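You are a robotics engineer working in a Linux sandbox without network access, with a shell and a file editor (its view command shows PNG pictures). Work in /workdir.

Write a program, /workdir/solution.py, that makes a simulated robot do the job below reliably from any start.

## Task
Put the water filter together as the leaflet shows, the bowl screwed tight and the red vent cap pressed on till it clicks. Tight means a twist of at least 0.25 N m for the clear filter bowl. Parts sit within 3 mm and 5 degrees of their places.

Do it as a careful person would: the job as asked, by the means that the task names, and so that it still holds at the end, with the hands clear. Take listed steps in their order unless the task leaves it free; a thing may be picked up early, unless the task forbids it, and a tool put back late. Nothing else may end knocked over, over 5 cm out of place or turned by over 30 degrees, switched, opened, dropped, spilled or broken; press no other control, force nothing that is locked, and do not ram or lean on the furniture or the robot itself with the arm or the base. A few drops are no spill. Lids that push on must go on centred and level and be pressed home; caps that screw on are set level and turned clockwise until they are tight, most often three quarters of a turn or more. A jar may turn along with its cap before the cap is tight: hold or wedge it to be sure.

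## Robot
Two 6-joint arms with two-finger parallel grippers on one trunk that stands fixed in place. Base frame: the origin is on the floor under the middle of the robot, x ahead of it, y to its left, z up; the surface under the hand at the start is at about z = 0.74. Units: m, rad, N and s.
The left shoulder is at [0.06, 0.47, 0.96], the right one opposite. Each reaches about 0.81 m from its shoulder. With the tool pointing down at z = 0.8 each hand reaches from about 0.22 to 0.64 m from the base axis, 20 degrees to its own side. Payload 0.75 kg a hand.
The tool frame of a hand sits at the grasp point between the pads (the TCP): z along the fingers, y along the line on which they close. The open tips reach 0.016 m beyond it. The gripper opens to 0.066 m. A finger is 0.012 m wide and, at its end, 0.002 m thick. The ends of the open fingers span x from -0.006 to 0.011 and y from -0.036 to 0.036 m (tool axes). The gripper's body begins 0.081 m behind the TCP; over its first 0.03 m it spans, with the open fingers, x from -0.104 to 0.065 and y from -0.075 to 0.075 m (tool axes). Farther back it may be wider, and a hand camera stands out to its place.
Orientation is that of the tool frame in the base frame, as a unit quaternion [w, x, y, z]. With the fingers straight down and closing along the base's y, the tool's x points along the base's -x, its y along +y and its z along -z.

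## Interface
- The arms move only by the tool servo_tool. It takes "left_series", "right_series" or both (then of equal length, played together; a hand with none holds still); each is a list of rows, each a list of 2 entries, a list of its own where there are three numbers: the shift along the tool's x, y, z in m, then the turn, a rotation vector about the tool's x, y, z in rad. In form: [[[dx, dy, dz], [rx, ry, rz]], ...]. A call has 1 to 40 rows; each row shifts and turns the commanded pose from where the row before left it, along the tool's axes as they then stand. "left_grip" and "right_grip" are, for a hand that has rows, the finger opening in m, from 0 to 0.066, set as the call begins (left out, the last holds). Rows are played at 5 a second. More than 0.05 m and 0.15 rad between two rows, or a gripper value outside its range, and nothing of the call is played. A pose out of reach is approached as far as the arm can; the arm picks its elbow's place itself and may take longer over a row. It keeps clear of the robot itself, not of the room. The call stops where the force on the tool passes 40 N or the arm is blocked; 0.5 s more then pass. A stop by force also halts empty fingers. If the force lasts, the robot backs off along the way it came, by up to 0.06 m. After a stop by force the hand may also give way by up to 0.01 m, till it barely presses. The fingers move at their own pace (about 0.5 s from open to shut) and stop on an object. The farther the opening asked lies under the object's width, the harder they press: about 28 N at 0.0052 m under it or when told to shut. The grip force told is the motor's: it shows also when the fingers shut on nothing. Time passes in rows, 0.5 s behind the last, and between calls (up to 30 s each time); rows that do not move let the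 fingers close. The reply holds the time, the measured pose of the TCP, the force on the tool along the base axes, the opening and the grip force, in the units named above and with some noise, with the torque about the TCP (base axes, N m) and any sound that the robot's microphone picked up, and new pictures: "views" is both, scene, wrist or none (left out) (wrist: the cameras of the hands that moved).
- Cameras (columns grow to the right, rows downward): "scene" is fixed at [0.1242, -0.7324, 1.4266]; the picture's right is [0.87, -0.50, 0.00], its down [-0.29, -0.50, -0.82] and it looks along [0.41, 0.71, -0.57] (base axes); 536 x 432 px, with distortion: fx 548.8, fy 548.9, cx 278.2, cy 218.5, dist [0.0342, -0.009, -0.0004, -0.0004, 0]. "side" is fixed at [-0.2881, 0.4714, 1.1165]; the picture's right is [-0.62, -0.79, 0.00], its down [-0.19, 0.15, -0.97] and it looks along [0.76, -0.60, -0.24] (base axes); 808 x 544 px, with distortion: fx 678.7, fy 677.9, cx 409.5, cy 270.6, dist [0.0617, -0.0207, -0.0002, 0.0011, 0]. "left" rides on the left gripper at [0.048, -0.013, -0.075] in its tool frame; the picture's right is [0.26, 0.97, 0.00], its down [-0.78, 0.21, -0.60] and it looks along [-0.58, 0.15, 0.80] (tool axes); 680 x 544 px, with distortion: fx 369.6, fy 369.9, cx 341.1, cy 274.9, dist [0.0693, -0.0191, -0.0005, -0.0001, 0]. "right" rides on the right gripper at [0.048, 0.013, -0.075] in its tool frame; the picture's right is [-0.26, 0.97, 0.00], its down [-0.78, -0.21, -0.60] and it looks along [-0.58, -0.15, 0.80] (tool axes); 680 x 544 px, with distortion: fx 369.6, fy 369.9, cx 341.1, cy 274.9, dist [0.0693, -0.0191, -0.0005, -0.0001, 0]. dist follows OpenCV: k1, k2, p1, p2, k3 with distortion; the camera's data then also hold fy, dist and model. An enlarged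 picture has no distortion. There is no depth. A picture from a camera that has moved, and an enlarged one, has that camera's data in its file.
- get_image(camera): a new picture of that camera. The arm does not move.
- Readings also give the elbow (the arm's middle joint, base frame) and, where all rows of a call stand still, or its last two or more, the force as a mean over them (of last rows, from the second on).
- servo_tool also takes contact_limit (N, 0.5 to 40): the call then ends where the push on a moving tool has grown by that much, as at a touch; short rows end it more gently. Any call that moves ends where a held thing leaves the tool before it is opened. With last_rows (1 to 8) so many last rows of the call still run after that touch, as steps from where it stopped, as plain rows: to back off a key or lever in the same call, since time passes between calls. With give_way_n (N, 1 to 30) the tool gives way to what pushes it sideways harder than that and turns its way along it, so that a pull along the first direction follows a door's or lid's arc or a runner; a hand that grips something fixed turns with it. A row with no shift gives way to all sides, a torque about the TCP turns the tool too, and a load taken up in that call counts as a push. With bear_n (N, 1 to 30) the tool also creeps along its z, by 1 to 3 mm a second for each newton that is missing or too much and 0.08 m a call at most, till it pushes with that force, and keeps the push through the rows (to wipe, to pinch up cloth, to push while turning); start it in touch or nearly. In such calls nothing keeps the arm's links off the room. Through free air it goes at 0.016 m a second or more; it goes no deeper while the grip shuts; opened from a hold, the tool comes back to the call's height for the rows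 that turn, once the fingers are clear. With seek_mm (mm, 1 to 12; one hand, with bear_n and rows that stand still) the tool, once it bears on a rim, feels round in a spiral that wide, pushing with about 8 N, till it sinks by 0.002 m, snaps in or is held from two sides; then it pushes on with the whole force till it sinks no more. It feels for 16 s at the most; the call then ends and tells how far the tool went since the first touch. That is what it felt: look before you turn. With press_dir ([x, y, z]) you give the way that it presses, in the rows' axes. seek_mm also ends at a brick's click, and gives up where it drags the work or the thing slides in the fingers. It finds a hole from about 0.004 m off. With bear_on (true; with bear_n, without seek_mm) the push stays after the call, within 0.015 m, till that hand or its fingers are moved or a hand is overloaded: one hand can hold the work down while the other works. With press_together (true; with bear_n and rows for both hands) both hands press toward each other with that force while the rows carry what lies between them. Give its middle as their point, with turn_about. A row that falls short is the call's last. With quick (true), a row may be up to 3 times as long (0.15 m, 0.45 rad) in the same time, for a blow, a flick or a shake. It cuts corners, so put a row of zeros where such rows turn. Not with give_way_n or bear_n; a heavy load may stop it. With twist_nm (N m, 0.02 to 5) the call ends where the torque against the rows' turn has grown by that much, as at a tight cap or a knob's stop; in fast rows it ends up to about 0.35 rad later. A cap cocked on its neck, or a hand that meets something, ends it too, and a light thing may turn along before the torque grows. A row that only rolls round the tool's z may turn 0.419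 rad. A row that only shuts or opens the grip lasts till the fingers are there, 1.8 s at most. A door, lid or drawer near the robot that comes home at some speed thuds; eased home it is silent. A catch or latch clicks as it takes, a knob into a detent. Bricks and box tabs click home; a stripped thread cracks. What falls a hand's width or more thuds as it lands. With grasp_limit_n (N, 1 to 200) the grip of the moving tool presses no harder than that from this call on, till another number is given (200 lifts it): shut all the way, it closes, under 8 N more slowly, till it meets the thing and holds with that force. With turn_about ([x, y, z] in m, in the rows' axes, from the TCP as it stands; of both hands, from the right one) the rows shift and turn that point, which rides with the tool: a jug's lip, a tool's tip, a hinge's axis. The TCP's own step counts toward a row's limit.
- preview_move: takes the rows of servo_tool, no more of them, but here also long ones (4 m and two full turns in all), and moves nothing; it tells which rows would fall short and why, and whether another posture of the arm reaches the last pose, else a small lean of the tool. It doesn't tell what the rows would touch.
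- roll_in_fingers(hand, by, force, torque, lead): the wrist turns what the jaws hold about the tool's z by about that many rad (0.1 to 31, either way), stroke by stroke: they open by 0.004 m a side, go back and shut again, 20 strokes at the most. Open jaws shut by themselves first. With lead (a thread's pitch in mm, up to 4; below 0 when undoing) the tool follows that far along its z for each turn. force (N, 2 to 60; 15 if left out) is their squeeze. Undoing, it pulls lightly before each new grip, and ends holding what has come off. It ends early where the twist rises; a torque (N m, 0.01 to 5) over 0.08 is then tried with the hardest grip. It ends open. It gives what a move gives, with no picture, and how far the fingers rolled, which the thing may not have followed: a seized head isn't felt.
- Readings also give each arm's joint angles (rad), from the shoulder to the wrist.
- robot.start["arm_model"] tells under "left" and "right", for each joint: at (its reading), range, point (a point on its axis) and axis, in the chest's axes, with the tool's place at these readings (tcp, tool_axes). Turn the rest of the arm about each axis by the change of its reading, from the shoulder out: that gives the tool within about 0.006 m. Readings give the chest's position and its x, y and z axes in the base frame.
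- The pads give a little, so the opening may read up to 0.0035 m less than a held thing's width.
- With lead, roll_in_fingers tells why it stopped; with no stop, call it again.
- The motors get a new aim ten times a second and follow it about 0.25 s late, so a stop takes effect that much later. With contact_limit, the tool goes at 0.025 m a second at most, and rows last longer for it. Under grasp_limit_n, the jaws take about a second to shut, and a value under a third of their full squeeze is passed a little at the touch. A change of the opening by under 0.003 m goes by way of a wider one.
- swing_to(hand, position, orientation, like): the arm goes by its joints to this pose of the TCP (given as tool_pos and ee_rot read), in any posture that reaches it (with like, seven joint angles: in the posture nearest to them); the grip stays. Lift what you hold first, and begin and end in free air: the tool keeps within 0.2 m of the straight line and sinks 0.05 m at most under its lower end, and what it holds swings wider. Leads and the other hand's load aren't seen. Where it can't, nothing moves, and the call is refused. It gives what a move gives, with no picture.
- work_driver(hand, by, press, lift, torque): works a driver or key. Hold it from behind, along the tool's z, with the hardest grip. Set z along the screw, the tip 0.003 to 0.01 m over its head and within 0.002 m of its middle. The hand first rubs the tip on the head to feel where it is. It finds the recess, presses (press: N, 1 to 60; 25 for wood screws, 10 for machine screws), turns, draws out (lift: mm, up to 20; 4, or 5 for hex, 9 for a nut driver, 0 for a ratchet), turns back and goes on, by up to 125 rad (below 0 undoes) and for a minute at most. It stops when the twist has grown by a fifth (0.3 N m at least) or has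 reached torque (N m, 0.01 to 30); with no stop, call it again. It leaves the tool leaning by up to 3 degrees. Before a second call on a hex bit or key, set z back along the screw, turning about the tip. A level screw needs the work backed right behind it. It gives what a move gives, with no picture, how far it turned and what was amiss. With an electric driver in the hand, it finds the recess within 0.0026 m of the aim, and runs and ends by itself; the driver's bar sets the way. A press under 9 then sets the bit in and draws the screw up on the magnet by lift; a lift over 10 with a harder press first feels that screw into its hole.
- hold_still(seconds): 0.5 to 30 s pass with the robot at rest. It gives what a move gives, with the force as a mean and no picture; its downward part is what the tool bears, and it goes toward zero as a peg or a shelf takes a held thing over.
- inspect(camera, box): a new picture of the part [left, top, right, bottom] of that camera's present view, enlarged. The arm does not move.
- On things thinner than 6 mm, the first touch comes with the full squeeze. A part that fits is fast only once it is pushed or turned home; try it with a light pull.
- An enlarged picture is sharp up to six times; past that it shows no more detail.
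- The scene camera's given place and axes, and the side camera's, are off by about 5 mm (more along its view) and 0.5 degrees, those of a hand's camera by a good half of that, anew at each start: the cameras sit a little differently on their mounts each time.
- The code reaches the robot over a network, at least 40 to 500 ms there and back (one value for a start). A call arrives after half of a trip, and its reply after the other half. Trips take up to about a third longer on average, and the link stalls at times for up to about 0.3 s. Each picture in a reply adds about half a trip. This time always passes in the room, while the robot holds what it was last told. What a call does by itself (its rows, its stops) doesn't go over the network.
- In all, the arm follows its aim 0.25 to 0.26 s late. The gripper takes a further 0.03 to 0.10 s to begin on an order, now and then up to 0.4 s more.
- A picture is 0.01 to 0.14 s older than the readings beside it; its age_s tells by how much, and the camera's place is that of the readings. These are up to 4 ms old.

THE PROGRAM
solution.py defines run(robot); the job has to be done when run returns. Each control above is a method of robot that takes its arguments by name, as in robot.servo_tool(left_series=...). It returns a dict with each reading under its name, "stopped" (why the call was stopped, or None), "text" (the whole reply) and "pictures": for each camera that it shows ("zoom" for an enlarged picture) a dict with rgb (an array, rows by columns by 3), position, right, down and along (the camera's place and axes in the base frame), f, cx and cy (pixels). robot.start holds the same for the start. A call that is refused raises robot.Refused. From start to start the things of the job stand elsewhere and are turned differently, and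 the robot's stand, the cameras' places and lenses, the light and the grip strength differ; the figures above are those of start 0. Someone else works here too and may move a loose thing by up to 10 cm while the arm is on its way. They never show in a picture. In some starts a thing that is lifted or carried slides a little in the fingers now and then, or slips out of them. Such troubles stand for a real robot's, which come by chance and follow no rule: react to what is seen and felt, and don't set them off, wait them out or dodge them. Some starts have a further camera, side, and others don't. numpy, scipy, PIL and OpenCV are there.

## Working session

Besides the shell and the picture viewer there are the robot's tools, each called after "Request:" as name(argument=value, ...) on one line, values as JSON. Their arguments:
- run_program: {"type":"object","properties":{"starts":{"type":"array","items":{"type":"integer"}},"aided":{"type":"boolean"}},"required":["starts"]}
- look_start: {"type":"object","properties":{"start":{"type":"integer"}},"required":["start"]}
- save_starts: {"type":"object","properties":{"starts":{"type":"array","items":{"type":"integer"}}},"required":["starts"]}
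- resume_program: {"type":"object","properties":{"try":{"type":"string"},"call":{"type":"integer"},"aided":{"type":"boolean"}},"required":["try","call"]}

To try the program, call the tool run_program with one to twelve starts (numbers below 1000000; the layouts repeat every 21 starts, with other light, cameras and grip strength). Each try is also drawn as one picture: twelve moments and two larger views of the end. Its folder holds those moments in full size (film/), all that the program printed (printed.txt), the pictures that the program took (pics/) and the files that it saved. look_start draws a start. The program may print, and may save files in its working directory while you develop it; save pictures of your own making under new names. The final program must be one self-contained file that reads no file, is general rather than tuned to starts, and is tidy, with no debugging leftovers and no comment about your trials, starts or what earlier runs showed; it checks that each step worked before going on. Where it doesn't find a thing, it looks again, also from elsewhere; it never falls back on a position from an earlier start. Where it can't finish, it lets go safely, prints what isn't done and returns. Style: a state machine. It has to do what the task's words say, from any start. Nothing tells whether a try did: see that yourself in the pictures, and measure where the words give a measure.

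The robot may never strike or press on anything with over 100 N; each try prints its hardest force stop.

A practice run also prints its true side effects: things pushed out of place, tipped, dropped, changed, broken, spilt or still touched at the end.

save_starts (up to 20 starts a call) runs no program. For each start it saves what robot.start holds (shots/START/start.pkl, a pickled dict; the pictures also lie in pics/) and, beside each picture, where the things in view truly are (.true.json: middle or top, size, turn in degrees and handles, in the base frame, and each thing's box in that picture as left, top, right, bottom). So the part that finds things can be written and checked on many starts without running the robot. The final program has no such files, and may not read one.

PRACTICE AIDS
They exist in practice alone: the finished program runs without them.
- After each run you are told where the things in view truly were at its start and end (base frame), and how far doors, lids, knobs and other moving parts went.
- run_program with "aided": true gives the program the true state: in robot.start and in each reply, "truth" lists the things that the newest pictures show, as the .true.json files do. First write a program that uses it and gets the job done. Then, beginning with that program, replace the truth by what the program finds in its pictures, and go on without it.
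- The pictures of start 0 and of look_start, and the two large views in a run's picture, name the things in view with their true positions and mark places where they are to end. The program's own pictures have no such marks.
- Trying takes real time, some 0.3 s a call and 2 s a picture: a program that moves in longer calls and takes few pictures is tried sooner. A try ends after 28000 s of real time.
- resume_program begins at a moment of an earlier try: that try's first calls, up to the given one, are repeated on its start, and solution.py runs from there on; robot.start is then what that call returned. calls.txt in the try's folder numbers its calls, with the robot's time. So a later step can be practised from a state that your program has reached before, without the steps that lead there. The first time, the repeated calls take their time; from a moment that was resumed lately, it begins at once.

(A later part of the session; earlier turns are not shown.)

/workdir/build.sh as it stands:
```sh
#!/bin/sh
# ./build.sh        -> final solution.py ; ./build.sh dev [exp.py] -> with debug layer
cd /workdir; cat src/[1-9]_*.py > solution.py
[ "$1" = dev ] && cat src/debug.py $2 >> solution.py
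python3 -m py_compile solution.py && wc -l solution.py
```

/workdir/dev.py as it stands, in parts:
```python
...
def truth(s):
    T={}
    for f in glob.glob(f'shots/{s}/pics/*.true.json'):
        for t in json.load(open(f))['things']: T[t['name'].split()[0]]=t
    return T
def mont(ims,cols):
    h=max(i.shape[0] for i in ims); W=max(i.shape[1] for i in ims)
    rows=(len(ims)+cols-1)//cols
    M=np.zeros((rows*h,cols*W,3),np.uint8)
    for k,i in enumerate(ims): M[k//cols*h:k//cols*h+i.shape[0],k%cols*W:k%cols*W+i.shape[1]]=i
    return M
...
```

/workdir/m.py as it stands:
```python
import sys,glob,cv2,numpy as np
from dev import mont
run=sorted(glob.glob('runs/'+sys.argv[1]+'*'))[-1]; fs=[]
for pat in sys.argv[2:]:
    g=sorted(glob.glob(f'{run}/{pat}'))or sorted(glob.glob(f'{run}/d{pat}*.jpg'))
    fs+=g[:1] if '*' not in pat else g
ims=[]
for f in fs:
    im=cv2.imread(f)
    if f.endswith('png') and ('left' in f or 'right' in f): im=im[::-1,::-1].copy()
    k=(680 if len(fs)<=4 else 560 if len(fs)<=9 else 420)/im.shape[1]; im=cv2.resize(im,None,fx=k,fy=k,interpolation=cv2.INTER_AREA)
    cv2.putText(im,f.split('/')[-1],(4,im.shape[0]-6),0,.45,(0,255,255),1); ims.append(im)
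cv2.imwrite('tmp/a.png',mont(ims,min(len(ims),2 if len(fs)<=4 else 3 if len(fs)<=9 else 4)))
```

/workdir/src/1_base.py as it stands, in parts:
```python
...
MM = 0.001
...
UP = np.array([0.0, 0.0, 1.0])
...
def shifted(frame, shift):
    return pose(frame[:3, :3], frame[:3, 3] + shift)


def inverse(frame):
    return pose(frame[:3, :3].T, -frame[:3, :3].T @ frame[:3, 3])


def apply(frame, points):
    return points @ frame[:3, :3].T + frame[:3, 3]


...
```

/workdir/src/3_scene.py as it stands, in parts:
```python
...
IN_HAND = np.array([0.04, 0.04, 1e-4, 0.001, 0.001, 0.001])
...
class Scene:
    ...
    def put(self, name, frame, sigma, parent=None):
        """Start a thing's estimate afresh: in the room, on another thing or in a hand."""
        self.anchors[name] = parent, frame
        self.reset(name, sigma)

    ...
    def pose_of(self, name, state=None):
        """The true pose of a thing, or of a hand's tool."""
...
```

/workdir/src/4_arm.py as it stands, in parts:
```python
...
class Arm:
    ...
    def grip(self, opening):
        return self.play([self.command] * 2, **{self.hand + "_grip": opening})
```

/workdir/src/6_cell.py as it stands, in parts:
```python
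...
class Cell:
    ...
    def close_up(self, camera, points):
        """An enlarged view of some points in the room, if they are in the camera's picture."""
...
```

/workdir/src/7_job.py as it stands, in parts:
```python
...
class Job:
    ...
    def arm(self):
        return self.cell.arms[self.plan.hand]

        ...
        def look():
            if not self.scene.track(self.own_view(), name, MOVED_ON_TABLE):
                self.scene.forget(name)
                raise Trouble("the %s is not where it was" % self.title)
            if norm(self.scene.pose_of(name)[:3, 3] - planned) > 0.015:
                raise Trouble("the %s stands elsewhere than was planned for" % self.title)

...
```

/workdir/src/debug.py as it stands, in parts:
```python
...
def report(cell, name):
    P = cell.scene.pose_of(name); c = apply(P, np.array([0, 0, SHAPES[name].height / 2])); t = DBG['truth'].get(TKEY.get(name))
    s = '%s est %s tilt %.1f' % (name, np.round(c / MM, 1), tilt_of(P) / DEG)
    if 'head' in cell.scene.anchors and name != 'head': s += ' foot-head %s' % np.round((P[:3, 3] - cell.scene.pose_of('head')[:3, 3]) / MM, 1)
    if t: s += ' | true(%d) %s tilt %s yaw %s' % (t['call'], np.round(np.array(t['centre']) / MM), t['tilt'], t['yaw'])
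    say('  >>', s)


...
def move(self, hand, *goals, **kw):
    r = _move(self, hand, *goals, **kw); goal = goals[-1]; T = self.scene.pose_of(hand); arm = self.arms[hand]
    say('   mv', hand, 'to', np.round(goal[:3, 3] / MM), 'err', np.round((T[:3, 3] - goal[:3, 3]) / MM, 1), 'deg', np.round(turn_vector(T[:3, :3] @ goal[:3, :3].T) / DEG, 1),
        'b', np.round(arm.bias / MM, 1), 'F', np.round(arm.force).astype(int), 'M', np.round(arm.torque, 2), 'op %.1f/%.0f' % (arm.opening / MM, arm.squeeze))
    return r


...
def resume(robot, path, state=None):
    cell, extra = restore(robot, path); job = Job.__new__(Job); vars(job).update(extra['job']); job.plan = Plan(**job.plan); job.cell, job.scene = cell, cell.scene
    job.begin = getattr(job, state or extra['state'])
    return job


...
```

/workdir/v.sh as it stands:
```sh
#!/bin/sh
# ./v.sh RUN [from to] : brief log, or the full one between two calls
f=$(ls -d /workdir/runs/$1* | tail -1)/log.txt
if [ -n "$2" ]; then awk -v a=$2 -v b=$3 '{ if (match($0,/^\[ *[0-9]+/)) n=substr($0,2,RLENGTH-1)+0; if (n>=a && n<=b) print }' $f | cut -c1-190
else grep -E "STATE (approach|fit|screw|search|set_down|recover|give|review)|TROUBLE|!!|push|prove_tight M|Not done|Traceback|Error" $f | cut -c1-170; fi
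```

```bash
cd /workdir; ./v.sh 024_start0 6 16 | grep -v "obs head"; ./v.sh 024_start2 6 17 | grep -v "obs head"; python3 m.py 024_start0 'd010*_ring.jpg' '../024_start2/d01*_ring.jpg'
```

```text
[  6  10.1]      obs ring left ok sup 0.85 n 40 sur 0.4 d(mm) [-0.   0.  -1.4] rot 0.3
[  6  10.1]      obs ring left ok sup 0.87 n 41 sur 0.3 d(mm) [ 0.3 -0.1 -0.6] rot 0.2
[  6  10.1]      obs ring side ok sup 0.76 n 29 sur 0.4 d(mm) [ 0.5 -0.9 -0.2] rot 0.0
[  6  10.1]      obs yellow left ok sup 1.00 n 43 sur 0.5 d(mm) [0. 0. 2.] rot 0.4
[  6  10.1]      obs yellow scene ok sup 0.97 n 29 sur 1.1 d(mm) [ 7.4 -4.8 -5.1] rot 0.3
[  6  10.1]      obs yellow right ok sup 1.00 n 26 sur 0.8 d(mm) [-0.8 -1.3 -0.8] rot 0.3
[  6  10.1]      obs yellow left ok sup 1.00 n 43 sur 0.2 d(mm) [-0.   0.1  0.1] rot 0.1
[  6  10.1]      obs yellow side ok sup 0.62 n 23 sur 1.2 d(mm) [ 0.7  2.1 -1. ] rot 0.0
[  6  10.1]      obs yellow left ok sup 0.94 n 15 sur 0.7 d(mm) [-0.2 -4.4  3.7] rot 0.6
[  6  10.1]      obs yellow right ok sup 0.95 n 21 sur 1.4 d(mm) [-1.9 -0.3  2.5] rot 0.4
[  6  10.1]      obs green scene ok sup 1.00 n 30 sur 0.2 d(mm) [ 1.   4.1 -0.6] rot 0.0
[  6  10.1]      obs green scene ok sup 1.00 n 30 sur 0.1 d(mm) [ 0.2  0.8 -0.5] rot 0.0
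[  6  10.1]      obs green left ok sup 1.00 n 35 sur 0.2 d(mm) [-0.6  0.1 -0. ] rot 0.0
[  6  10.1]      obs green side ok sup 0.82 n 33 sur 0.4 d(mm) [ 0.8 -1.  -0.7] rot 0.0
[  6  10.1]      obs green left ok sup 0.98 n 52 sur 1.7 d(mm) [ 2.2 -2.2 -1.1] rot 0.3
[  6  10.1]      obs bowl side ok sup 0.93 n 81 sur 0.2 d(mm) [-1.7  1.7 -0.2] rot 0.0
[  6  10.1]      obs bowl scene ok sup 0.87 n 84 sur 0.8 d(mm) [-1.8  1.7  1. ] rot 0.1
[  6  10.1]      obs bowl right ok sup 0.85 n 34 sur 1.0 d(mm) [-1.7 -1.3  1.1] rot 0.1
[  6  10.1]      obs bowl side ok sup 0.93 n 80 sur 0.3 d(mm) [ 0.5 -0.   0.1] rot 0.0
[  6  10.1]      obs bowl right ok sup 0.79 n 68 sur 1.3 d(mm) [-1.7  1.   0.7] rot 0.2
[  6  10.1]      obs cap left ok sup 1.00 n 30 sur 0.1 d(mm) [0. 0. 0.] rot 0.0
[  6  10.1]      obs cap scene ok sup 1.00 n 30 sur 0.2 d(mm) [ 0.  -0.1 -0.2] rot 0.0
[  6  10.1]      obs cap left ok sup 1.00 n 30 sur 0.1 d(mm) [-0.  0.  0.] rot 0.0
[  6  10.1]      obs cap side ok sup 0.47 n 14 sur 0.5 d(mm) [-0.2  0.2 -0.3] rot 0.0
[  6  10.1]      obs cap left ok sup 1.00 n 30 sur 0.4 d(mm) [0.  0.3 0.1] rot 0.0
[  6  10.1]   >> ring est [514.8  29.4 744. ] tilt 0.0 foot-head [-9.5 78.5 -0. ] | true(6) [510.  29. 744.] tilt 0 yaw -79.0
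[  6  10.1]   >> yellow est [317.3 -25.3 764. ] tilt 0.0 foot-head [-207.    23.9   -0. ] | true(6) [313. -25. 764.] tilt 0 yaw 174.0
[  6  10.1]   >> green est [349.5 261.6 756. ] tilt 0.0 foot-head [-174.9  310.7    0. ] | true(6) [345. 261. 756.] tilt 0 yaw -19.0
[  6  10.1]   >> bowl est [ 506.4 -361.2  799.3] tilt 0.0 foot-head [ -17.9 -312.     0. ] | true(6) [ 502. -361.  799.] tilt 0 yaw -62.0
[  6  10.1]   >> cap est [321.4  95.  748.5] tilt 0.0 foot-head [-202.9  144.2   -0. ] | true(6) [317.  95. 748.] tilt 0 yaw -83.0
[  6  10.1] missing [] cpu 14.5
[  6  10.1] STATE choose None None 
[  6  10.1] cpu 1.2
[  6  10.1] STATE approach ring left cost 0.6 lean 45 side -1 az -59 -48 spot None
[  7  30.0]    mv right to [ 330. -330. 1000.] err [1. 1. 1.] deg [-0.1 -0.2 -0.1] b [0. 0. 0.] F [6 3 4] M [-0.21  0.2   0.09] op 66.1/0
[  7  30.0]    travel right q [ 0.36 -0.36  2.18  0.23  1.03 -0.73] op 66.1 cpu 0.0
[  8  34.0]    mv left to [513.  85. 803.] err [ 0.3 -0.2 -1.3] deg [ 0.4  0.  -0.1] b [0. 0. 0.] F [-2  3 -1] M [-0.06  0.03  0.16] op 18.2/0
[  8  34.0]    travel left q [-0.6   0.72  1.59 -1.24  0.36  1.5 ] op 18.2 cpu 0.1
[  9  34.9]      obs ring left ok sup 0.77 n 88 sur 1.8 d(mm) [ 2.4 -6.7  3.1] rot 0.8
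[ 10  37.9]    mv left to [525.  67. 782.] err [-0.8 -0.5  0.3] deg [ 0.  -0.  -0.1] b [0. 0. 0.] F [-2  0 -1] M [ 0.12 -0.17  0.14] op 18.2/0
[ 11  38.8]      obs ring left ok sup 0.71 n 115 sur 0.7 d(mm) [-0.1  0.1  0.1] rot 0.2
[ 12  42.0]    mv left to [536.  49. 760.] err [2.6 2.2 1.3] deg [ 0.1 -0.1  0.2] b [ 0.4  0.3 -0.2] F [ 1  1 -1] M [-0.11  0.26 -0.11] op 18.2/0
[ 13  44.8]    mv left to [535.  48. 760.] err [4.4 3.1 2.8] deg [ 0.1 -0.4  0.2] b [-1.1 -1.  -0.7] F [-3  5  4] M [ 0.13 -0.21  0.12] op 18.2/0
[ 14  46.8]    mv left to [533.  47. 759.] err [6.1 4.6 2.3] deg [-0.1 -0.2  0.9] b [-2.7 -2.  -1.8] F [-2  2  0] M [-0.01 -0.13  0.27] op 17.8/0
[ 15  48.9]    mv left to [531.  45. 759.] err [7.9 6.  2.5] deg [-0.  -0.3  0.9] b [-4.4 -3.3 -2. ] F [ 6 -2 -3] M [ 0.05  0.12 -0.23] op 17.8/0
[ 16  51.0]    mv left to [531.  44. 758.] err [8.5 7.3 2.7] deg [-0.  -0.1  1.2] b [-5.  -4.6 -2.3] F [-3  3  1] M [-0.06 -0.08  0.16] op 17.8/0
[ 16  51.0] TROUBLE in approach the left hand does not come to its place
[ 16  51.0] PRINT Setback: the left hand does not come to its place.
[ 16  51.0] STATE recover ring left 
[  6   9.7]      obs ring scene ok sup 0.89 n 41 sur 0.1 d(mm) [-0.  -0.1 -0.7] rot 0.0
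[  6   9.7]      obs ring scene ok sup 0.89 n 41 sur 0.1 d(mm) [ 0.2  0.3 -0.4] rot 0.0
[  6   9.7]      obs ring left ok sup 0.87 n 52 sur 1.2 d(mm) [-17.7  14.5 -12.3] rot 2.0
[  6   9.7]      obs ring side ok sup 0.98 n 48 sur 0.3 d(mm) [ 0.3 -1.4 -0.7] rot 0.0
[  6   9.7]      obs ring left ok sup 1.00 n 36 sur 1.1 d(mm) [ 8.9 -4.   9.1] rot 1.3
[  6   9.7]      obs yellow right ok sup 1.00 n 47 sur 0.5 d(mm) [ 0.5  0.3 -1.1] rot 0.3
[  6   9.7]      obs yellow right ok sup 0.97 n 33 sur 0.7 d(mm) [ 1.6  0.4 -0.8] rot 0.1
[  6   9.7]      obs yellow side NO sup 0.52 n 14 sur 0.4 d(mm) [ 0.9 -0.4 -0.7] rot 0.0
[  6   9.7]      obs yellow right ok sup 1.00 n 47 sur 0.2 d(mm) [ 0.1  0.  -0.2] rot 0.1
[  6   9.7]      obs green scene ok sup 1.00 n 27 sur 0.1 d(mm) [ 0.2  0.6 -0.5] rot 0.0
[  6   9.7]      obs green scene ok sup 1.00 n 27 sur 0.1 d(mm) [ 0.1  0.3 -0.4] rot 0.0
[  6   9.7]      obs green right ok sup 1.00 n 16 sur 0.6 d(mm) [-1.3  0.4  0.4] rot 0.0
[  6   9.7]      obs green left ok sup 0.97 n 32 sur 0.6 d(mm) [ 0.6 -0.6  0.2] rot 0.1
[  6   9.7]      obs green side ok sup 1.00 n 30 sur 0.3 d(mm) [-0.3 -0.6 -0.2] rot 0.0
[  6   9.7]      obs bowl side ok sup 0.92 n 84 sur 0.2 d(mm) [ 0.  -0.1  0.3] rot 0.0
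[  6   9.7]      obs bowl scene ok sup 0.78 n 25 sur 0.1 d(mm) [-0.   0.2 -0.1] rot 0.0
[  6   9.7]      obs bowl right ok sup 0.72 n 64 sur 1.7 d(mm) [-0.9  0.1  1.4] rot 0.6
[  6   9.7]      obs bowl left ok sup 0.70 n 19 sur 0.6 d(mm) [ 1.  -0.  -0.1] rot 0.1
[  6   9.7]      obs bowl side ok sup 0.92 n 84 sur 0.2 d(mm) [0.  0.1 0.3] rot 0.0
[  6   9.7]      obs cap right ok sup 1.00 n 30 sur 0.1 d(mm) [ 0.  -0.   0.1] rot 0.0
[  6   9.7]      obs cap scene ok sup 1.00 n 30 sur 0.0 d(mm) [ 0.1  0.  -0. ] rot 0.0
[  6   9.7]      obs cap right ok sup 1.00 n 30 sur 0.1 d(mm) [-0.  -0.   0.1] rot 0.0
[  6   9.7]      obs cap left ok sup 1.00 n 30 sur 0.3 d(mm) [0.  0.1 0.4] rot 0.1
[  6   9.7]      obs cap side ok sup 1.00 n 30 sur 0.3 d(mm) [ 0.1  0.1 -0.3] rot 0.0
[  6   9.7]   >> ring est [530.6  53.3 744. ] tilt 0.0 foot-head [  5.9 103.3  -0. ] | true(6) [526.  53. 744.] tilt 0 yaw 8.0
[  6   9.7]   >> yellow est [ 467.6 -243.6  764. ] tilt 0.0 foot-head [ -57.1 -193.5   -0. ] | true(6) [ 463. -243.  764.] tilt 0 yaw -161.0
[  6   9.7]   >> green est [440.3  84.6 756. ] tilt 0.0 foot-head [-84.4 134.7  -0. ] | true(6) [436.  84. 756.] tilt 0 yaw 95.0
[  6   9.7]   >> bowl est [434.6 -38.5 799.3] tilt 0.0 foot-head [-90.1  11.6   0. ] | true(6) [430. -38. 799.] tilt 0 yaw -157.0
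[  6   9.7]   >> cap est [378.4  84.  748.5] tilt 0.0 foot-head [-146.2  134.1   -0. ] | true(6) [375.  84. 748.] tilt 0 yaw -101.0
[  6   9.7] missing [] cpu 14.7
[  6   9.7] STATE choose None None 
[  6   9.7] cpu 4.9
[  6   9.7] STATE approach ring left cost 1.5 lean 45 side 1 az -94 -78 spot None
[  7  33.2]    mv right to [ 330. -330. 1000.] err [ 0.5 -0.7 -0.1] deg [-0.1 -0.2  0.1] b [0. 0. 0.] F [ 3  1 -1] M [-0.09  0.    0.02] op 66.0/0
[  7  33.2]    travel right q [ 0.34 -0.35  2.18  0.26  1.04 -0.74] op 66.0 cpu 0.0
[  8  37.0]    mv left to [507. 104. 803.] err [ 1.5 -0.2  0.7] deg [ 0.1 -0.6 -0.3] b [0. 0. 0.] F [ 2 -2 -1] M [ 0.15 -0.14  0.01] op 17.9/0
[  8  37.0]    travel left q [-0.45  0.84  1.34 -1.03  0.91  1.79] op 17.9 cpu 0.1
[  9  37.8]      obs ring left ok sup 0.91 n 143 sur 0.8 d(mm) [ 0.2 -0.2  0.4] rot 0.2
[ 10  40.9]    mv left to [506.  83. 782.] err [0.5 1.  0.1] deg [ 0.3 -0.3  0. ] b [0. 0. 0.] F [-4  1  0] M [-0.04 -0.1   0.22] op 17.9/0
[ 11  41.8]      obs ring left ok sup 0.93 n 160 sur 0.6 d(mm) [-0.1  0.   0.1] rot 0.1
[ 12  44.6]    mv left to [504.  61. 761.] err [-0.1 -0.5  0.7] deg [ 0.2 -0.2 -0.2] b [-0.3 -0.5 -0.1] F [-6  3  1] M [ 0.07 -0.24  0.17] op 17.9/0
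[ 12  44.6]   >> ring est [531.7  53.5 744. ] tilt 0.0 foot-head [  6.3 102.9   0. ] | true(12) [526.  53. 744.] tilt 0 yaw 8.0
[ 12  44.6] STATE lift ring left 
[ 14  47.4]    !! servo_tool ['stopped in row 5 (left hand): the force on the tool passed its limit at 40 N (the readings are from after the ']
[ 14  47.4]    mv left to [505.  61. 792.] err [ -2.4  -1.  -16.8] deg [1.  0.3 0.2] b [-0.1  0.  -0.4] F [-2  1 -2] M [-0.1   0.25 -0.11] op 2.2/33
[ 15  48.1]      obs ring left NO sup 0.31 n 53 sur 2.3 d(mm) [-2.7  5.1  3. ] rot 4.3
[ 15  48.1]      obs ring left ok sup 0.72 n 107 sur 2.2 d(mm) [-0.8  2.4 -4.9] rot 14.2
[ 15  48.1]   >> ring est [529.4  54.  751.4] tilt 15.2 foot-head [  3.3 104.2   7.5] | true(15) [524.  55. 752.] tilt 16 yaw 10.0
[ 15  48.1] STATE carry ring left 
[ 17  51.0]    !! servo_tool ['stopped in row 2 (left hand): the force on the tool passed its limit at 48 N (the readings are from after the ']
[ 17  51.0]    mv left to [480.  21. 912.] err [  19.8   40.  -137.6] deg [ 11.2  10.9 -14.9] b [-0.1  0.  -0.4] F [-11   6   0] M [ 0.02 -0.14  0.27] op 2.1/33
[ 17  51.0] TROUBLE in carry the left hand was stopped on its way
[ 17  51.0] PRINT Setback: the left hand was stopped on its way.
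[ 17  51.0] STATE recover ring left 
[ 17  51.0] STATE give_up ring left 
[ 17  51.0] PRINT Not done: black seal ring, yellow softener cartridge, green carbon cartridge, clear filter bowl, red vent cap.
```

View /workdir/tmp/a.png

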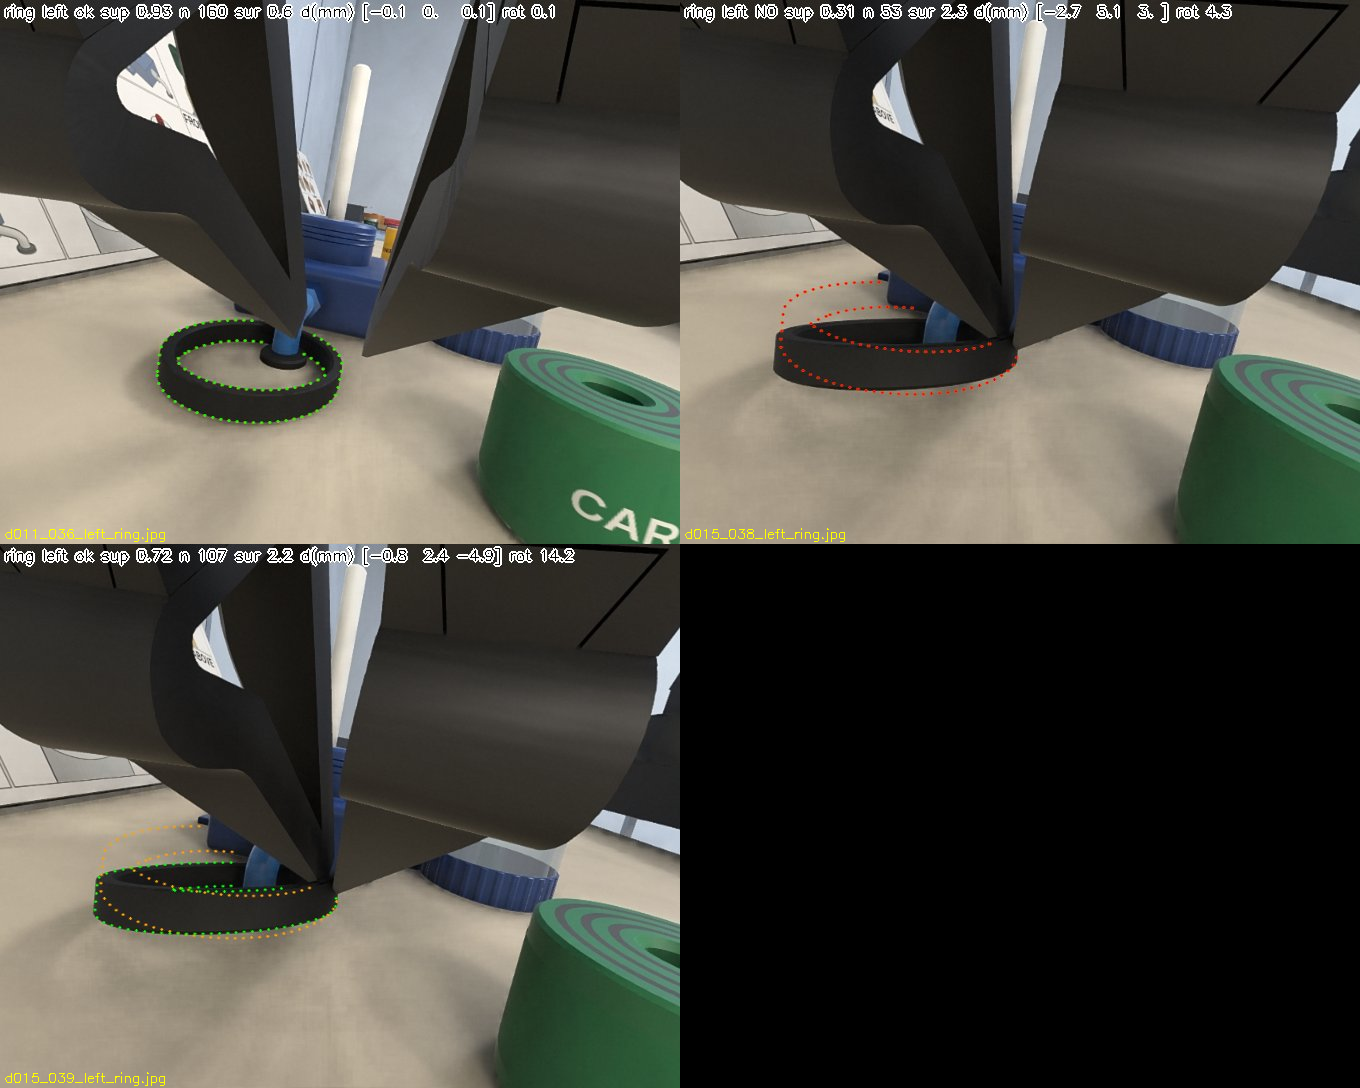

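```bash
cd /workdir
cat > e9.py <<'E'


def experiment(robot):
    job = resume(robot, '/workdir/runs/024_start2/keep_012_lift.pkl'); cell, scene, hand = job.cell, job.scene, 'left'; arm = job.arm
    head = scene.pose_of('head')
    pts = apply(head, MM * np.array([[0, 40, 0], [0, 130, 0], [0, 90, 40]]))
    for cam in cell.casts: cell.close_up(cam, pts)
    arm.grip(0.0)
    scene.put('ring', inverse(job.tool) @ scene.pose_of('ring'), IN_HAND, hand)
    start = job.tool
    for k in range(1, 6):
        cell.move(hand, shifted(start, np.array([0, .012 * k, .001])), step=.003, contact_limit=12)
        cell.look(hand); report(cell, 'ring')
    cell.move(hand, shifted(job.tool, .03 * UP), contact_limit=12); cell.look(hand); report(cell, 'ring')
E
./build.sh dev e9.py
```

```text
2018 solution.py
```

Request:
resume_program(try="024_start2", call=12, aided=true)

```text
start 2: the program ran to its end; ended at 61 s after 17 calls; force stops 0; side effects: filter seal is still touched; picture: runs/025_start2/film.png
truly, at the start (base frame, m): black seal ring middle [0.526, 0.053, 0.744], turned 8.0 degrees; yellow softener cartridge middle [0.463, -0.243, 0.764], turned -161.0 degrees; green carbon cartridge middle [0.436, 0.084, 0.756], turned 95.0 degrees; clear filter bowl middle [0.43, -0.038, 0.799], turned -157.0 degrees; red vent cap middle [0.375, 0.084, 0.748], turned -101.0 degrees
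truly, at the end (base frame, m): black seal ring middle [0.526, 0.054, 0.746], turned 7.0 degrees; yellow softener cartridge middle [0.463, -0.243, 0.764], turned -161.0 degrees; green carbon cartridge middle [0.436, 0.084, 0.756], turned 95.0 degrees; clear filter bowl middle [0.43, -0.038, 0.799], turned -157.0 degrees; red vent cap middle [0.375, 0.084, 0.748], turned -101.0 degrees; leaflet middle [0.734, -0.097, 0.873], turned -89.0 degrees
```

```bash
cd /workdir; ./v.sh 025 0 100; ls runs/025*/pics;  python3 m.py 025 'pics/*zoom*.png' 'pics/02*left.png'
```

```text
[ 18  47.8]    !! servo_tool ['stopped in row 2 (left hand): the force on the tool changed by as much as was asked; the commanded pose now li']
[ 18  47.8]    mv left to [505.  73. 763.] err [ -0.2 -10.8  -1. ] deg [ 0.1 -0.  -0.3] b [-0.1  0.  -0.4] F [-4  4  1] M [-0.11  0.13 -0.06] op 2.2/33
[ 19  48.6]   >> ring est [531.6  54.5 744. ] tilt 0.1 foot-head [  6.2 103.9   0. ] | true(19) [526.  54. 745.] tilt 2 yaw 7.0
[ 20  50.0]    !! servo_tool ['stopped in row 1 (left hand): the force on the tool changed by as much as was asked; the commanded pose now li']
[ 20  50.0]    mv left to [505.  85. 763.] err [ -0.2 -23.5  -0.5] deg [-0.1  0.1 -0.1] b [-0.1  0.  -0.4] F [-2  0  0] M [-0.07  0.08  0.06] op 2.2/33
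[ 21  50.8]   >> ring est [531.5  53.9 744.5] tilt 0.1 foot-head [  6.  103.3   0.5] | true(21) [526.  53. 745.] tilt 1 yaw 7.0
[ 22  52.4]    !! servo_tool ['stopped in row 1 (left hand): the force on the tool changed by as much as was asked; the commanded pose now li']
[ 22  52.4]    mv left to [505.  97. 763.] err [  0.  -34.7   0.3] deg [ 0.1 -0.2 -0.3] b [-0.1  0.  -0.4] F [-6  3  1] M [-0.1   0.07  0.05] op 2.1/33
[ 23  53.2]   >> ring est [531.8  54.7 745.4] tilt 0.2 foot-head [  6.3 104.1   1.4] | true(23) [526.  54. 746.] tilt 0 yaw 7.0
[ 24  54.9]    !! servo_tool ['stopped in row 1 (left hand): the force on the tool changed by as much as was asked; the commanded pose now li']
[ 24  54.9]    mv left to [505. 109. 763.] err [ -0.1 -46.7   1.7] deg [-0.  -0.1 -0.2] b [-0.1  0.  -0.4] F [-5  2  1] M [-0.08  0.1   0.03] op 2.1/33
[ 25  55.7]   >> ring est [531.8  54.7 747. ] tilt 0.4 foot-head [  6.4 104.1   3. ] | true(25) [526.  54. 746.] tilt 2 yaw 7.0
[ 26  57.2]    !! servo_tool ['stopped in row 1 (left hand): the force on the tool changed by as much as was asked; the commanded pose now li']
[ 26  57.2]    mv left to [505. 121. 763.] err [  0.  -58.7   1.7] deg [-0.  -0.2 -0.2] b [-0.1  0.  -0.4] F [-2  1  0] M [-0.1   0.07  0.03] op 2.1/33
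[ 27  58.1]   >> ring est [531.9  54.7 746.9] tilt 0.3 foot-head [  6.5 104.1   2.9] | true(27) [526.  54. 746.] tilt 2 yaw 7.0
[ 28  59.6]    !! servo_tool ['stopped in row 1 (left hand): the force on the tool changed by as much as was asked; the commanded pose now li']
[ 28  59.6]    mv left to [505.  62. 794.] err [ -0.3  -0.1 -29.5] deg [0.2 0.4 0.3] b [-0.1  0.  -0.4] F [-1  2  0] M [-0.11  0.28 -0.11] op 2.1/33
[ 29  60.4]   >> ring est [531.9  54.7 747.5] tilt 0.2 foot-head [  6.5 104.1   3.5] | true(29) [526.  54. 746.] tilt 3 yaw 7.0
017_zoom.json
017_zoom.png
018_zoom.json
018_zoom.png
019_zoom.json
019_zoom.png
020_zoom.json
020_zoom.png
024_left.json
024_left.png
026_left.json
026_left.png
029_left.json
029_left.png
031_left.json
031_left.png
033_left.json
033_left.png
036_left.json
036_left.png
```

View /workdir/tmp/a.png

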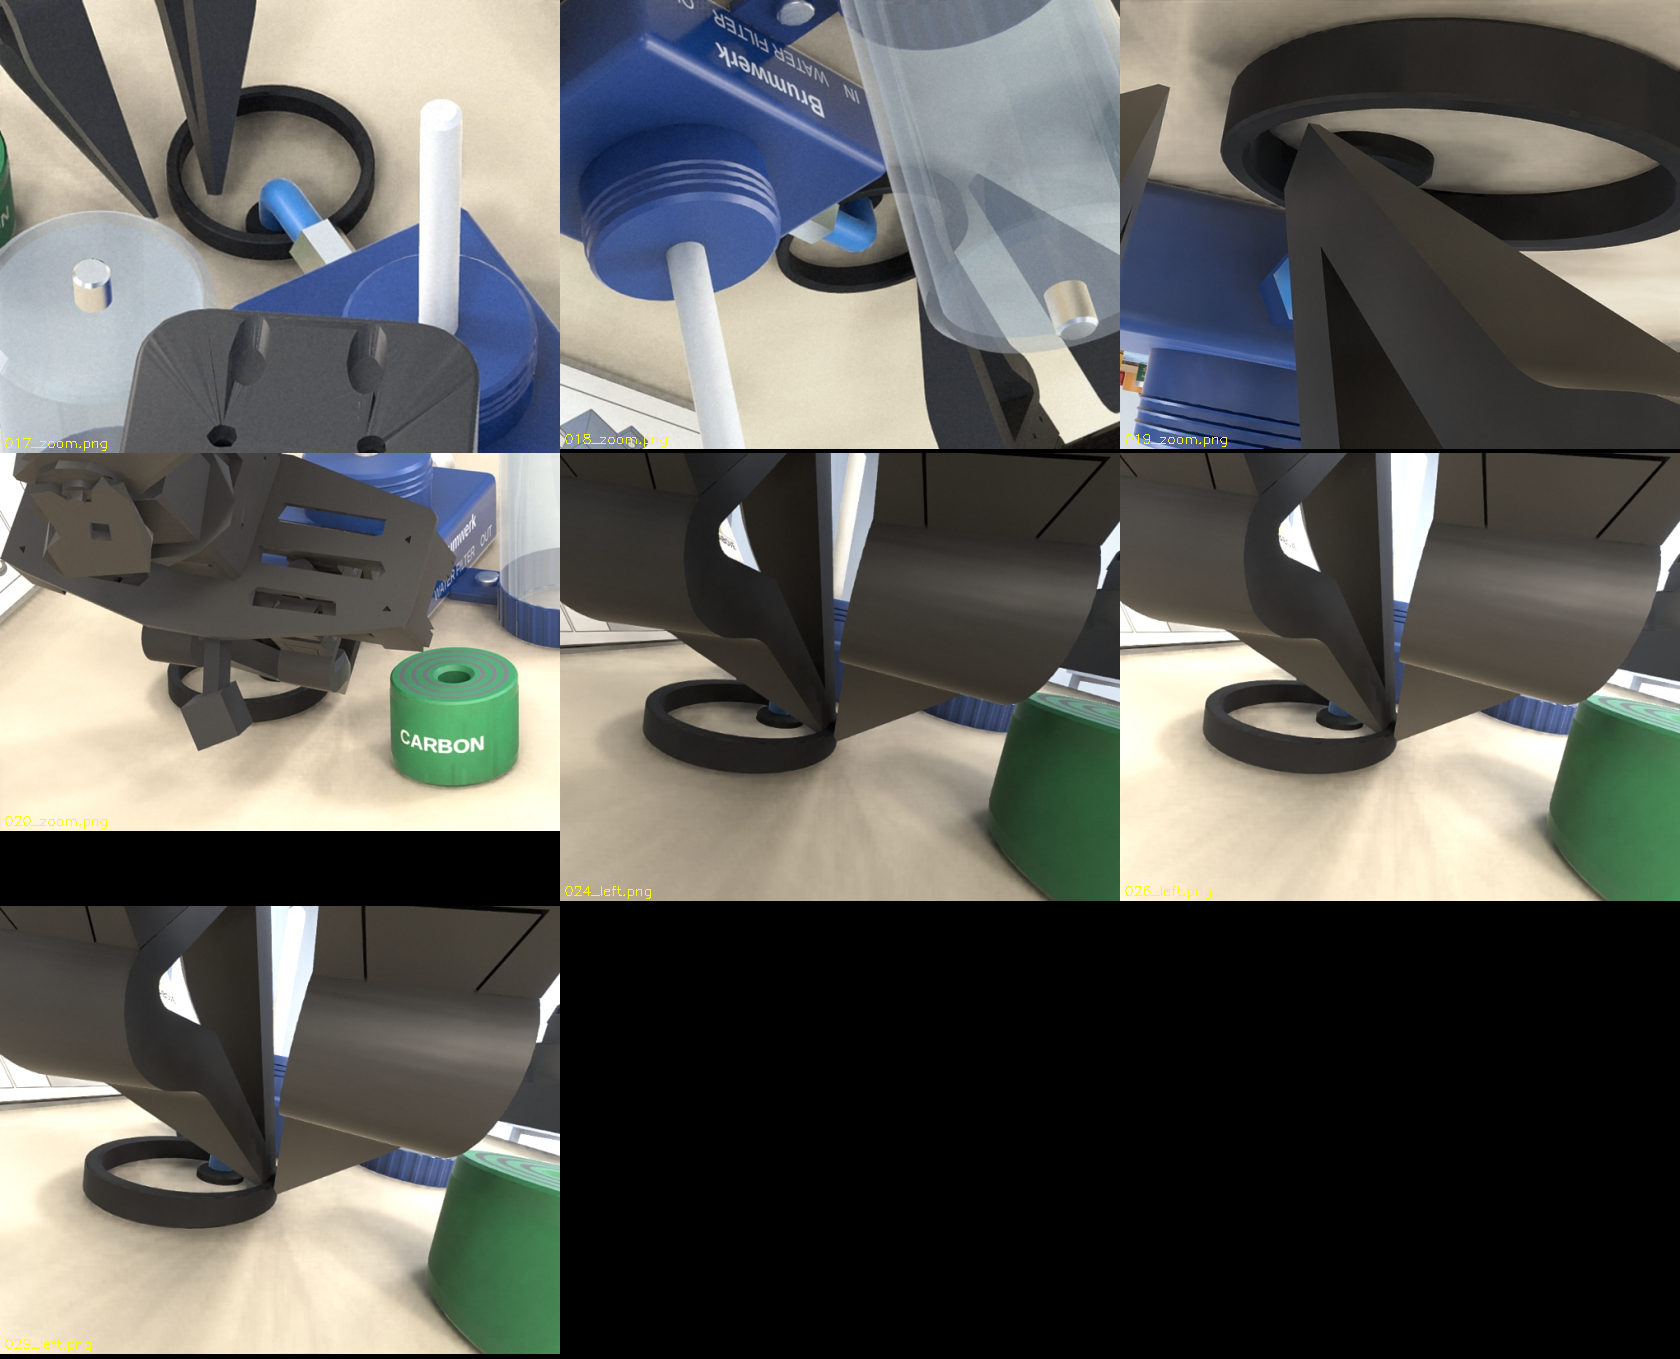

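```bash
cd /workdir; cat > e9.py <<'E'


def experiment(robot):
    job = resume(robot, '/workdir/runs/024_start2/keep_012_lift.pkl'); cell, scene, hand = job.cell, job.scene, 'left'; arm = job.arm
    arm.grip(0.0)
    scene.put('ring', inverse(job.tool) @ scene.pose_of('ring'), IN_HAND, hand)
    for k in range(1, 7):
        goal = shifted(job.tool, np.array([0, .009, 0])); goal[2, 3] = .762
        cell.move(hand, goal, step=.003)
        cell.look(hand); report(cell, 'ring')
    cell.move(hand, shifted(job.tool, .015 * UP)); cell.look(hand); report(cell, 'ring')
E
./build.sh dev e9.py
```

```text
2015 solution.py
```

Request:
resume_program(try="024_start2", call=12, aided=true)

```text
start 2: the program ran to its end; ended at 65 s after 15 calls; force stops 0; side effects: filter seal is still touched; picture: runs/026_start2/film.png
truly, at the start (base frame, m): black seal ring middle [0.526, 0.053, 0.744], turned 8.0 degrees; yellow softener cartridge middle [0.463, -0.243, 0.764], turned -161.0 degrees; green carbon cartridge middle [0.436, 0.084, 0.756], turned 95.0 degrees; clear filter bowl middle [0.43, -0.038, 0.799], turned -157.0 degrees; red vent cap middle [0.375, 0.084, 0.748], turned -101.0 degrees
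truly, at the end (base frame, m): black seal ring middle [0.519, 0.056, 0.75], turned 6.0 degrees; yellow softener cartridge middle [0.463, -0.243, 0.764], turned -161.0 degrees; green carbon cartridge middle [0.436, 0.084, 0.756], turned 95.0 degrees; clear filter bowl middle [0.43, -0.038, 0.799], turned -157.0 degrees; red vent cap middle [0.375, 0.084, 0.748], turned -101.0 degrees; leaflet middle [0.734, -0.097, 0.873], turned -89.0 degrees
```

```bash
cd /workdir; ./v.sh 026 0 100;  python3 m.py 026 'pics/0[1-9]*left.png'
```

```text
[ 14  47.6]    mv left to [505.  70. 762.] err [-3.4 -6.9  0.9] deg [-0.1 -0.4 -0.7] b [-0.1  0.  -0.4] F [11 -7 -4] M [-0.01  0.18 -0.3 ] op 2.1/33
[ 15  48.4]   >> ring est [528.3  55.3 745. ] tilt 0.4 foot-head [  2.9 104.7   1.1] | true(15) [523.  55. 745.] tilt 0 yaw 6.0
[ 16  50.3]    mv left to [502.  72. 762.] err [-2.6 -7.5  3.1] deg [-0.4 -0.7 -0.4] b [-0.1  0.  -0.4] F [ 5 -7 -4] M [-0.1  -0.05  0.06] op 2.0/33
[ 17  51.1]   >> ring est [525.9  56.5 747.8] tilt 1.2 foot-head [  0.5 105.8   3.8] | true(17) [521.  56. 747.] tilt 2 yaw 6.0
[ 18  53.2]    mv left to [499.  74. 762.] err [-0.6 -8.8  3.5] deg [-0.6 -1.  -0.2] b [-0.1  0.  -0.4] F [ 7 -9 -6] M [-0.03 -0.13  0.25] op 2.0/33
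[ 19  54.0]   >> ring est [525.5  56.5 748.7] tilt 2.4 foot-head [  0.2 105.8   4.7] | true(19) [520.  56. 747.] tilt 3 yaw 6.0
[ 20  56.0]    mv left to [499.  74. 762.] err [-0.7 -8.6  2.7] deg [-0.3 -0.9 -0.4] b [-0.1  0.  -0.4] F [ 3 -7 -4] M [-0.18 -0.06  0.1 ] op 2.1/33
[ 21  56.9]   >> ring est [525.   56.6 748.4] tilt 3.3 foot-head [ -0.3 105.9   4.4] | true(21) [520.  56. 747.] tilt 2 yaw 5.0
[ 22  58.9]    mv left to [498.  75. 762.] err [-0.3 -8.5  3.4] deg [-0.6 -0.7 -0.2] b [-0.1  0.  -0.4] F [ 3 -6 -3] M [-0.05 -0.11  0.25] op 2.0/33
[ 23  59.8]   >> ring est [524.9  56.9 749.6] tilt 4.2 foot-head [ -0.3 106.2   5.6] | true(23) [520.  56. 747.] tilt 3 yaw 5.0
[ 24  61.8]    mv left to [498.  75. 762.] err [-0.4 -8.8  3.2] deg [-0.5 -0.8 -0.2] b [-0.1  0.  -0.4] F [  8 -10  -5] M [ 0.01 -0.08  0.09] op 2.0/33
[ 25  62.6]   >> ring est [524.7  56.9 749.9] tilt 5.3 foot-head [ -0.5 106.1   5.9] | true(25) [519.  56. 747.] tilt 3 yaw 5.0
[ 26  64.3]    mv left to [497.  66. 780.] err [-0.9 -1.5 -8.7] deg [ 0.4 -0.1  0.1] b [-0.1  0.  -0.4] F [ 11 -10 -11] M [ 0.05  0.04 -0.19] op 2.3/33
[ 27  65.1]   >> ring est [523.8  55.4 756.3] tilt 5.2 foot-head [ -1.3 104.7  12.3] | true(27) [519.  56. 750.] tilt 9 yaw 6.0
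```

View /workdir/tmp/a.png

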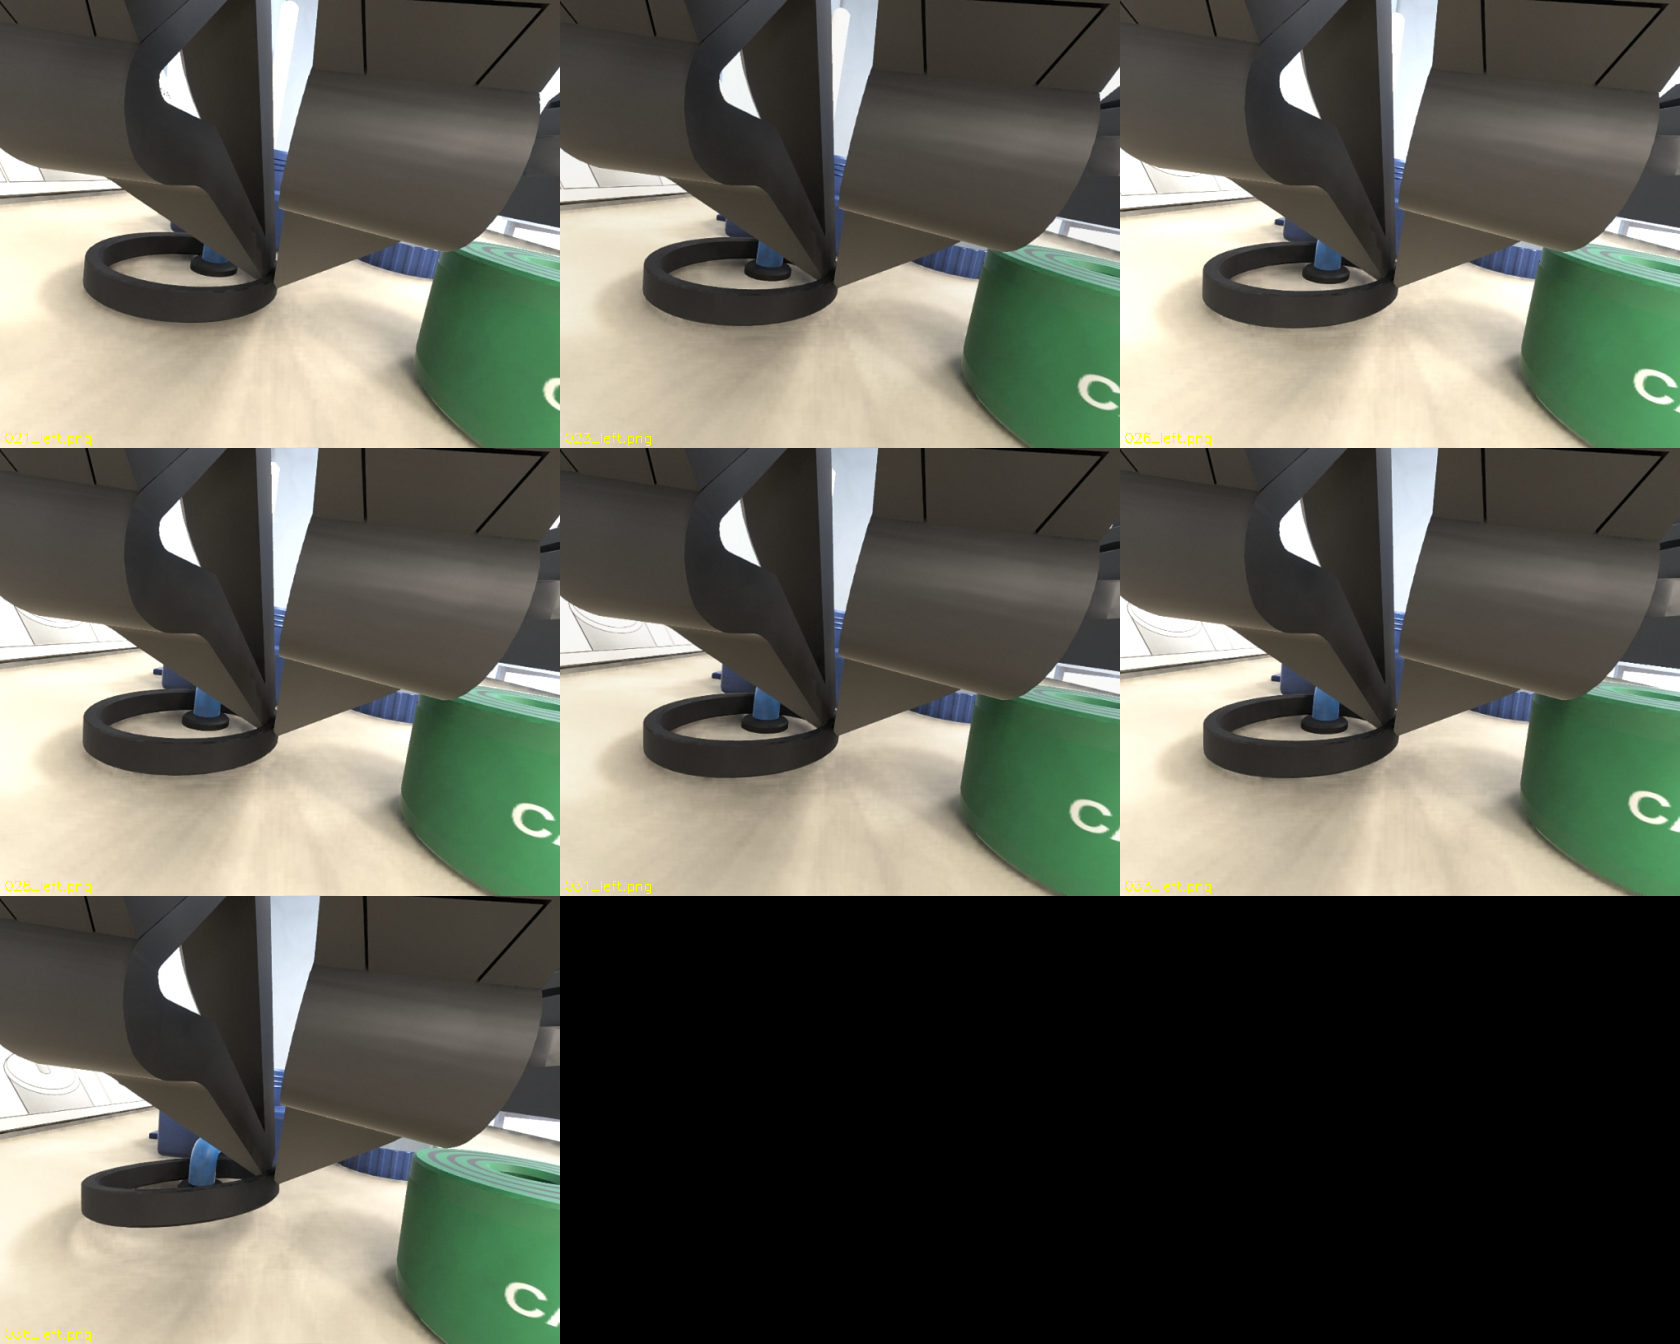

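```bash
cd /workdir; cat > e9.py <<'E'


def experiment(robot):
    job = resume(robot, '/workdir/runs/024_start2/keep_012_lift.pkl'); cell, scene, hand = job.cell, job.scene, 'left'; arm = job.arm
    arm.grip(0.0)
    scene.put('ring', inverse(job.tool) @ scene.pose_of('ring'), IN_HAND, hand)
    base = shifted(job.tool, [-.006, -.006, 0])
    for z in (.002, .004, .006, .008):
        cell.move(hand, shifted(base, z * UP), step=.003)
        cell.look(hand); report(cell, 'ring')
        cell.move(hand, shifted(base, [0, .018, z]), step=.003)
        cell.look(hand); report(cell, 'ring')
    pts = apply(scene.pose_of('head'), MM * np.array([[0, 40, 0], [0, 130, 0], [0, 90, 40]]))
    for cam in ('scene', 'right'): cell.close_up(cam, pts)
E
./build.sh dev e9.py; python3 - <<'E'
import cv2,glob,numpy as np
from dev import *
ims=[]
for s,cam in ((0,'scene'),(0,'left'),(21,'scene'),(21,'side'),(21,'left'),(23,'side')):
    fs=glob.glob('/workdir/shots/%d/pics/*%s.png'%(s,cam))
    if not fs: continue
    import json
    t=json.load(open(fs[0].replace('.png','.true.json')))
    t=t if isinstance(t,list) else t.get('things',t)
    r=[x for x in t if x['name'].startswith('black')]
    if not r: continue
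    b=r[0]['box']; c=int((b[0]+b[2])/2),int((b[1]+b[3])/2); im=cv2.imread(fs[0]); h=45
    ims.append(cv2.resize(cv2.getRectSubPix(im,(2*h,2*h),c),(450,450),interpolation=cv2.INTER_CUBIC))
cv2.imwrite('/workdir/tmp/b.png',mont(ims,3))
E
```

```text
2018 solution.py
```

Request:
resume_program(try="024_start2", call=12, aided=true)

```text
start 2: the program ran to its end; ended at 71 s after 19 calls; force stops 0; side effects: filter seal is still touched; picture: runs/027_start2/film.png
truly, at the start (base frame, m): black seal ring middle [0.526, 0.053, 0.744], turned 8.0 degrees; yellow softener cartridge middle [0.463, -0.243, 0.764], turned -161.0 degrees; green carbon cartridge middle [0.436, 0.084, 0.756], turned 95.0 degrees; clear filter bowl middle [0.43, -0.038, 0.799], turned -157.0 degrees; red vent cap middle [0.375, 0.084, 0.748], turned -101.0 degrees
truly, at the end (base frame, m): black seal ring middle [0.519, 0.056, 0.749], turned 6.0 degrees; yellow softener cartridge middle [0.463, -0.243, 0.764], turned -161.0 degrees; green carbon cartridge middle [0.436, 0.084, 0.756], turned 95.0 degrees; clear filter bowl middle [0.43, -0.038, 0.799], turned -157.0 degrees; red vent cap middle [0.375, 0.084, 0.748], turned -101.0 degrees; leaflet middle [0.734, -0.097, 0.873], turned -89.0 degrees
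```

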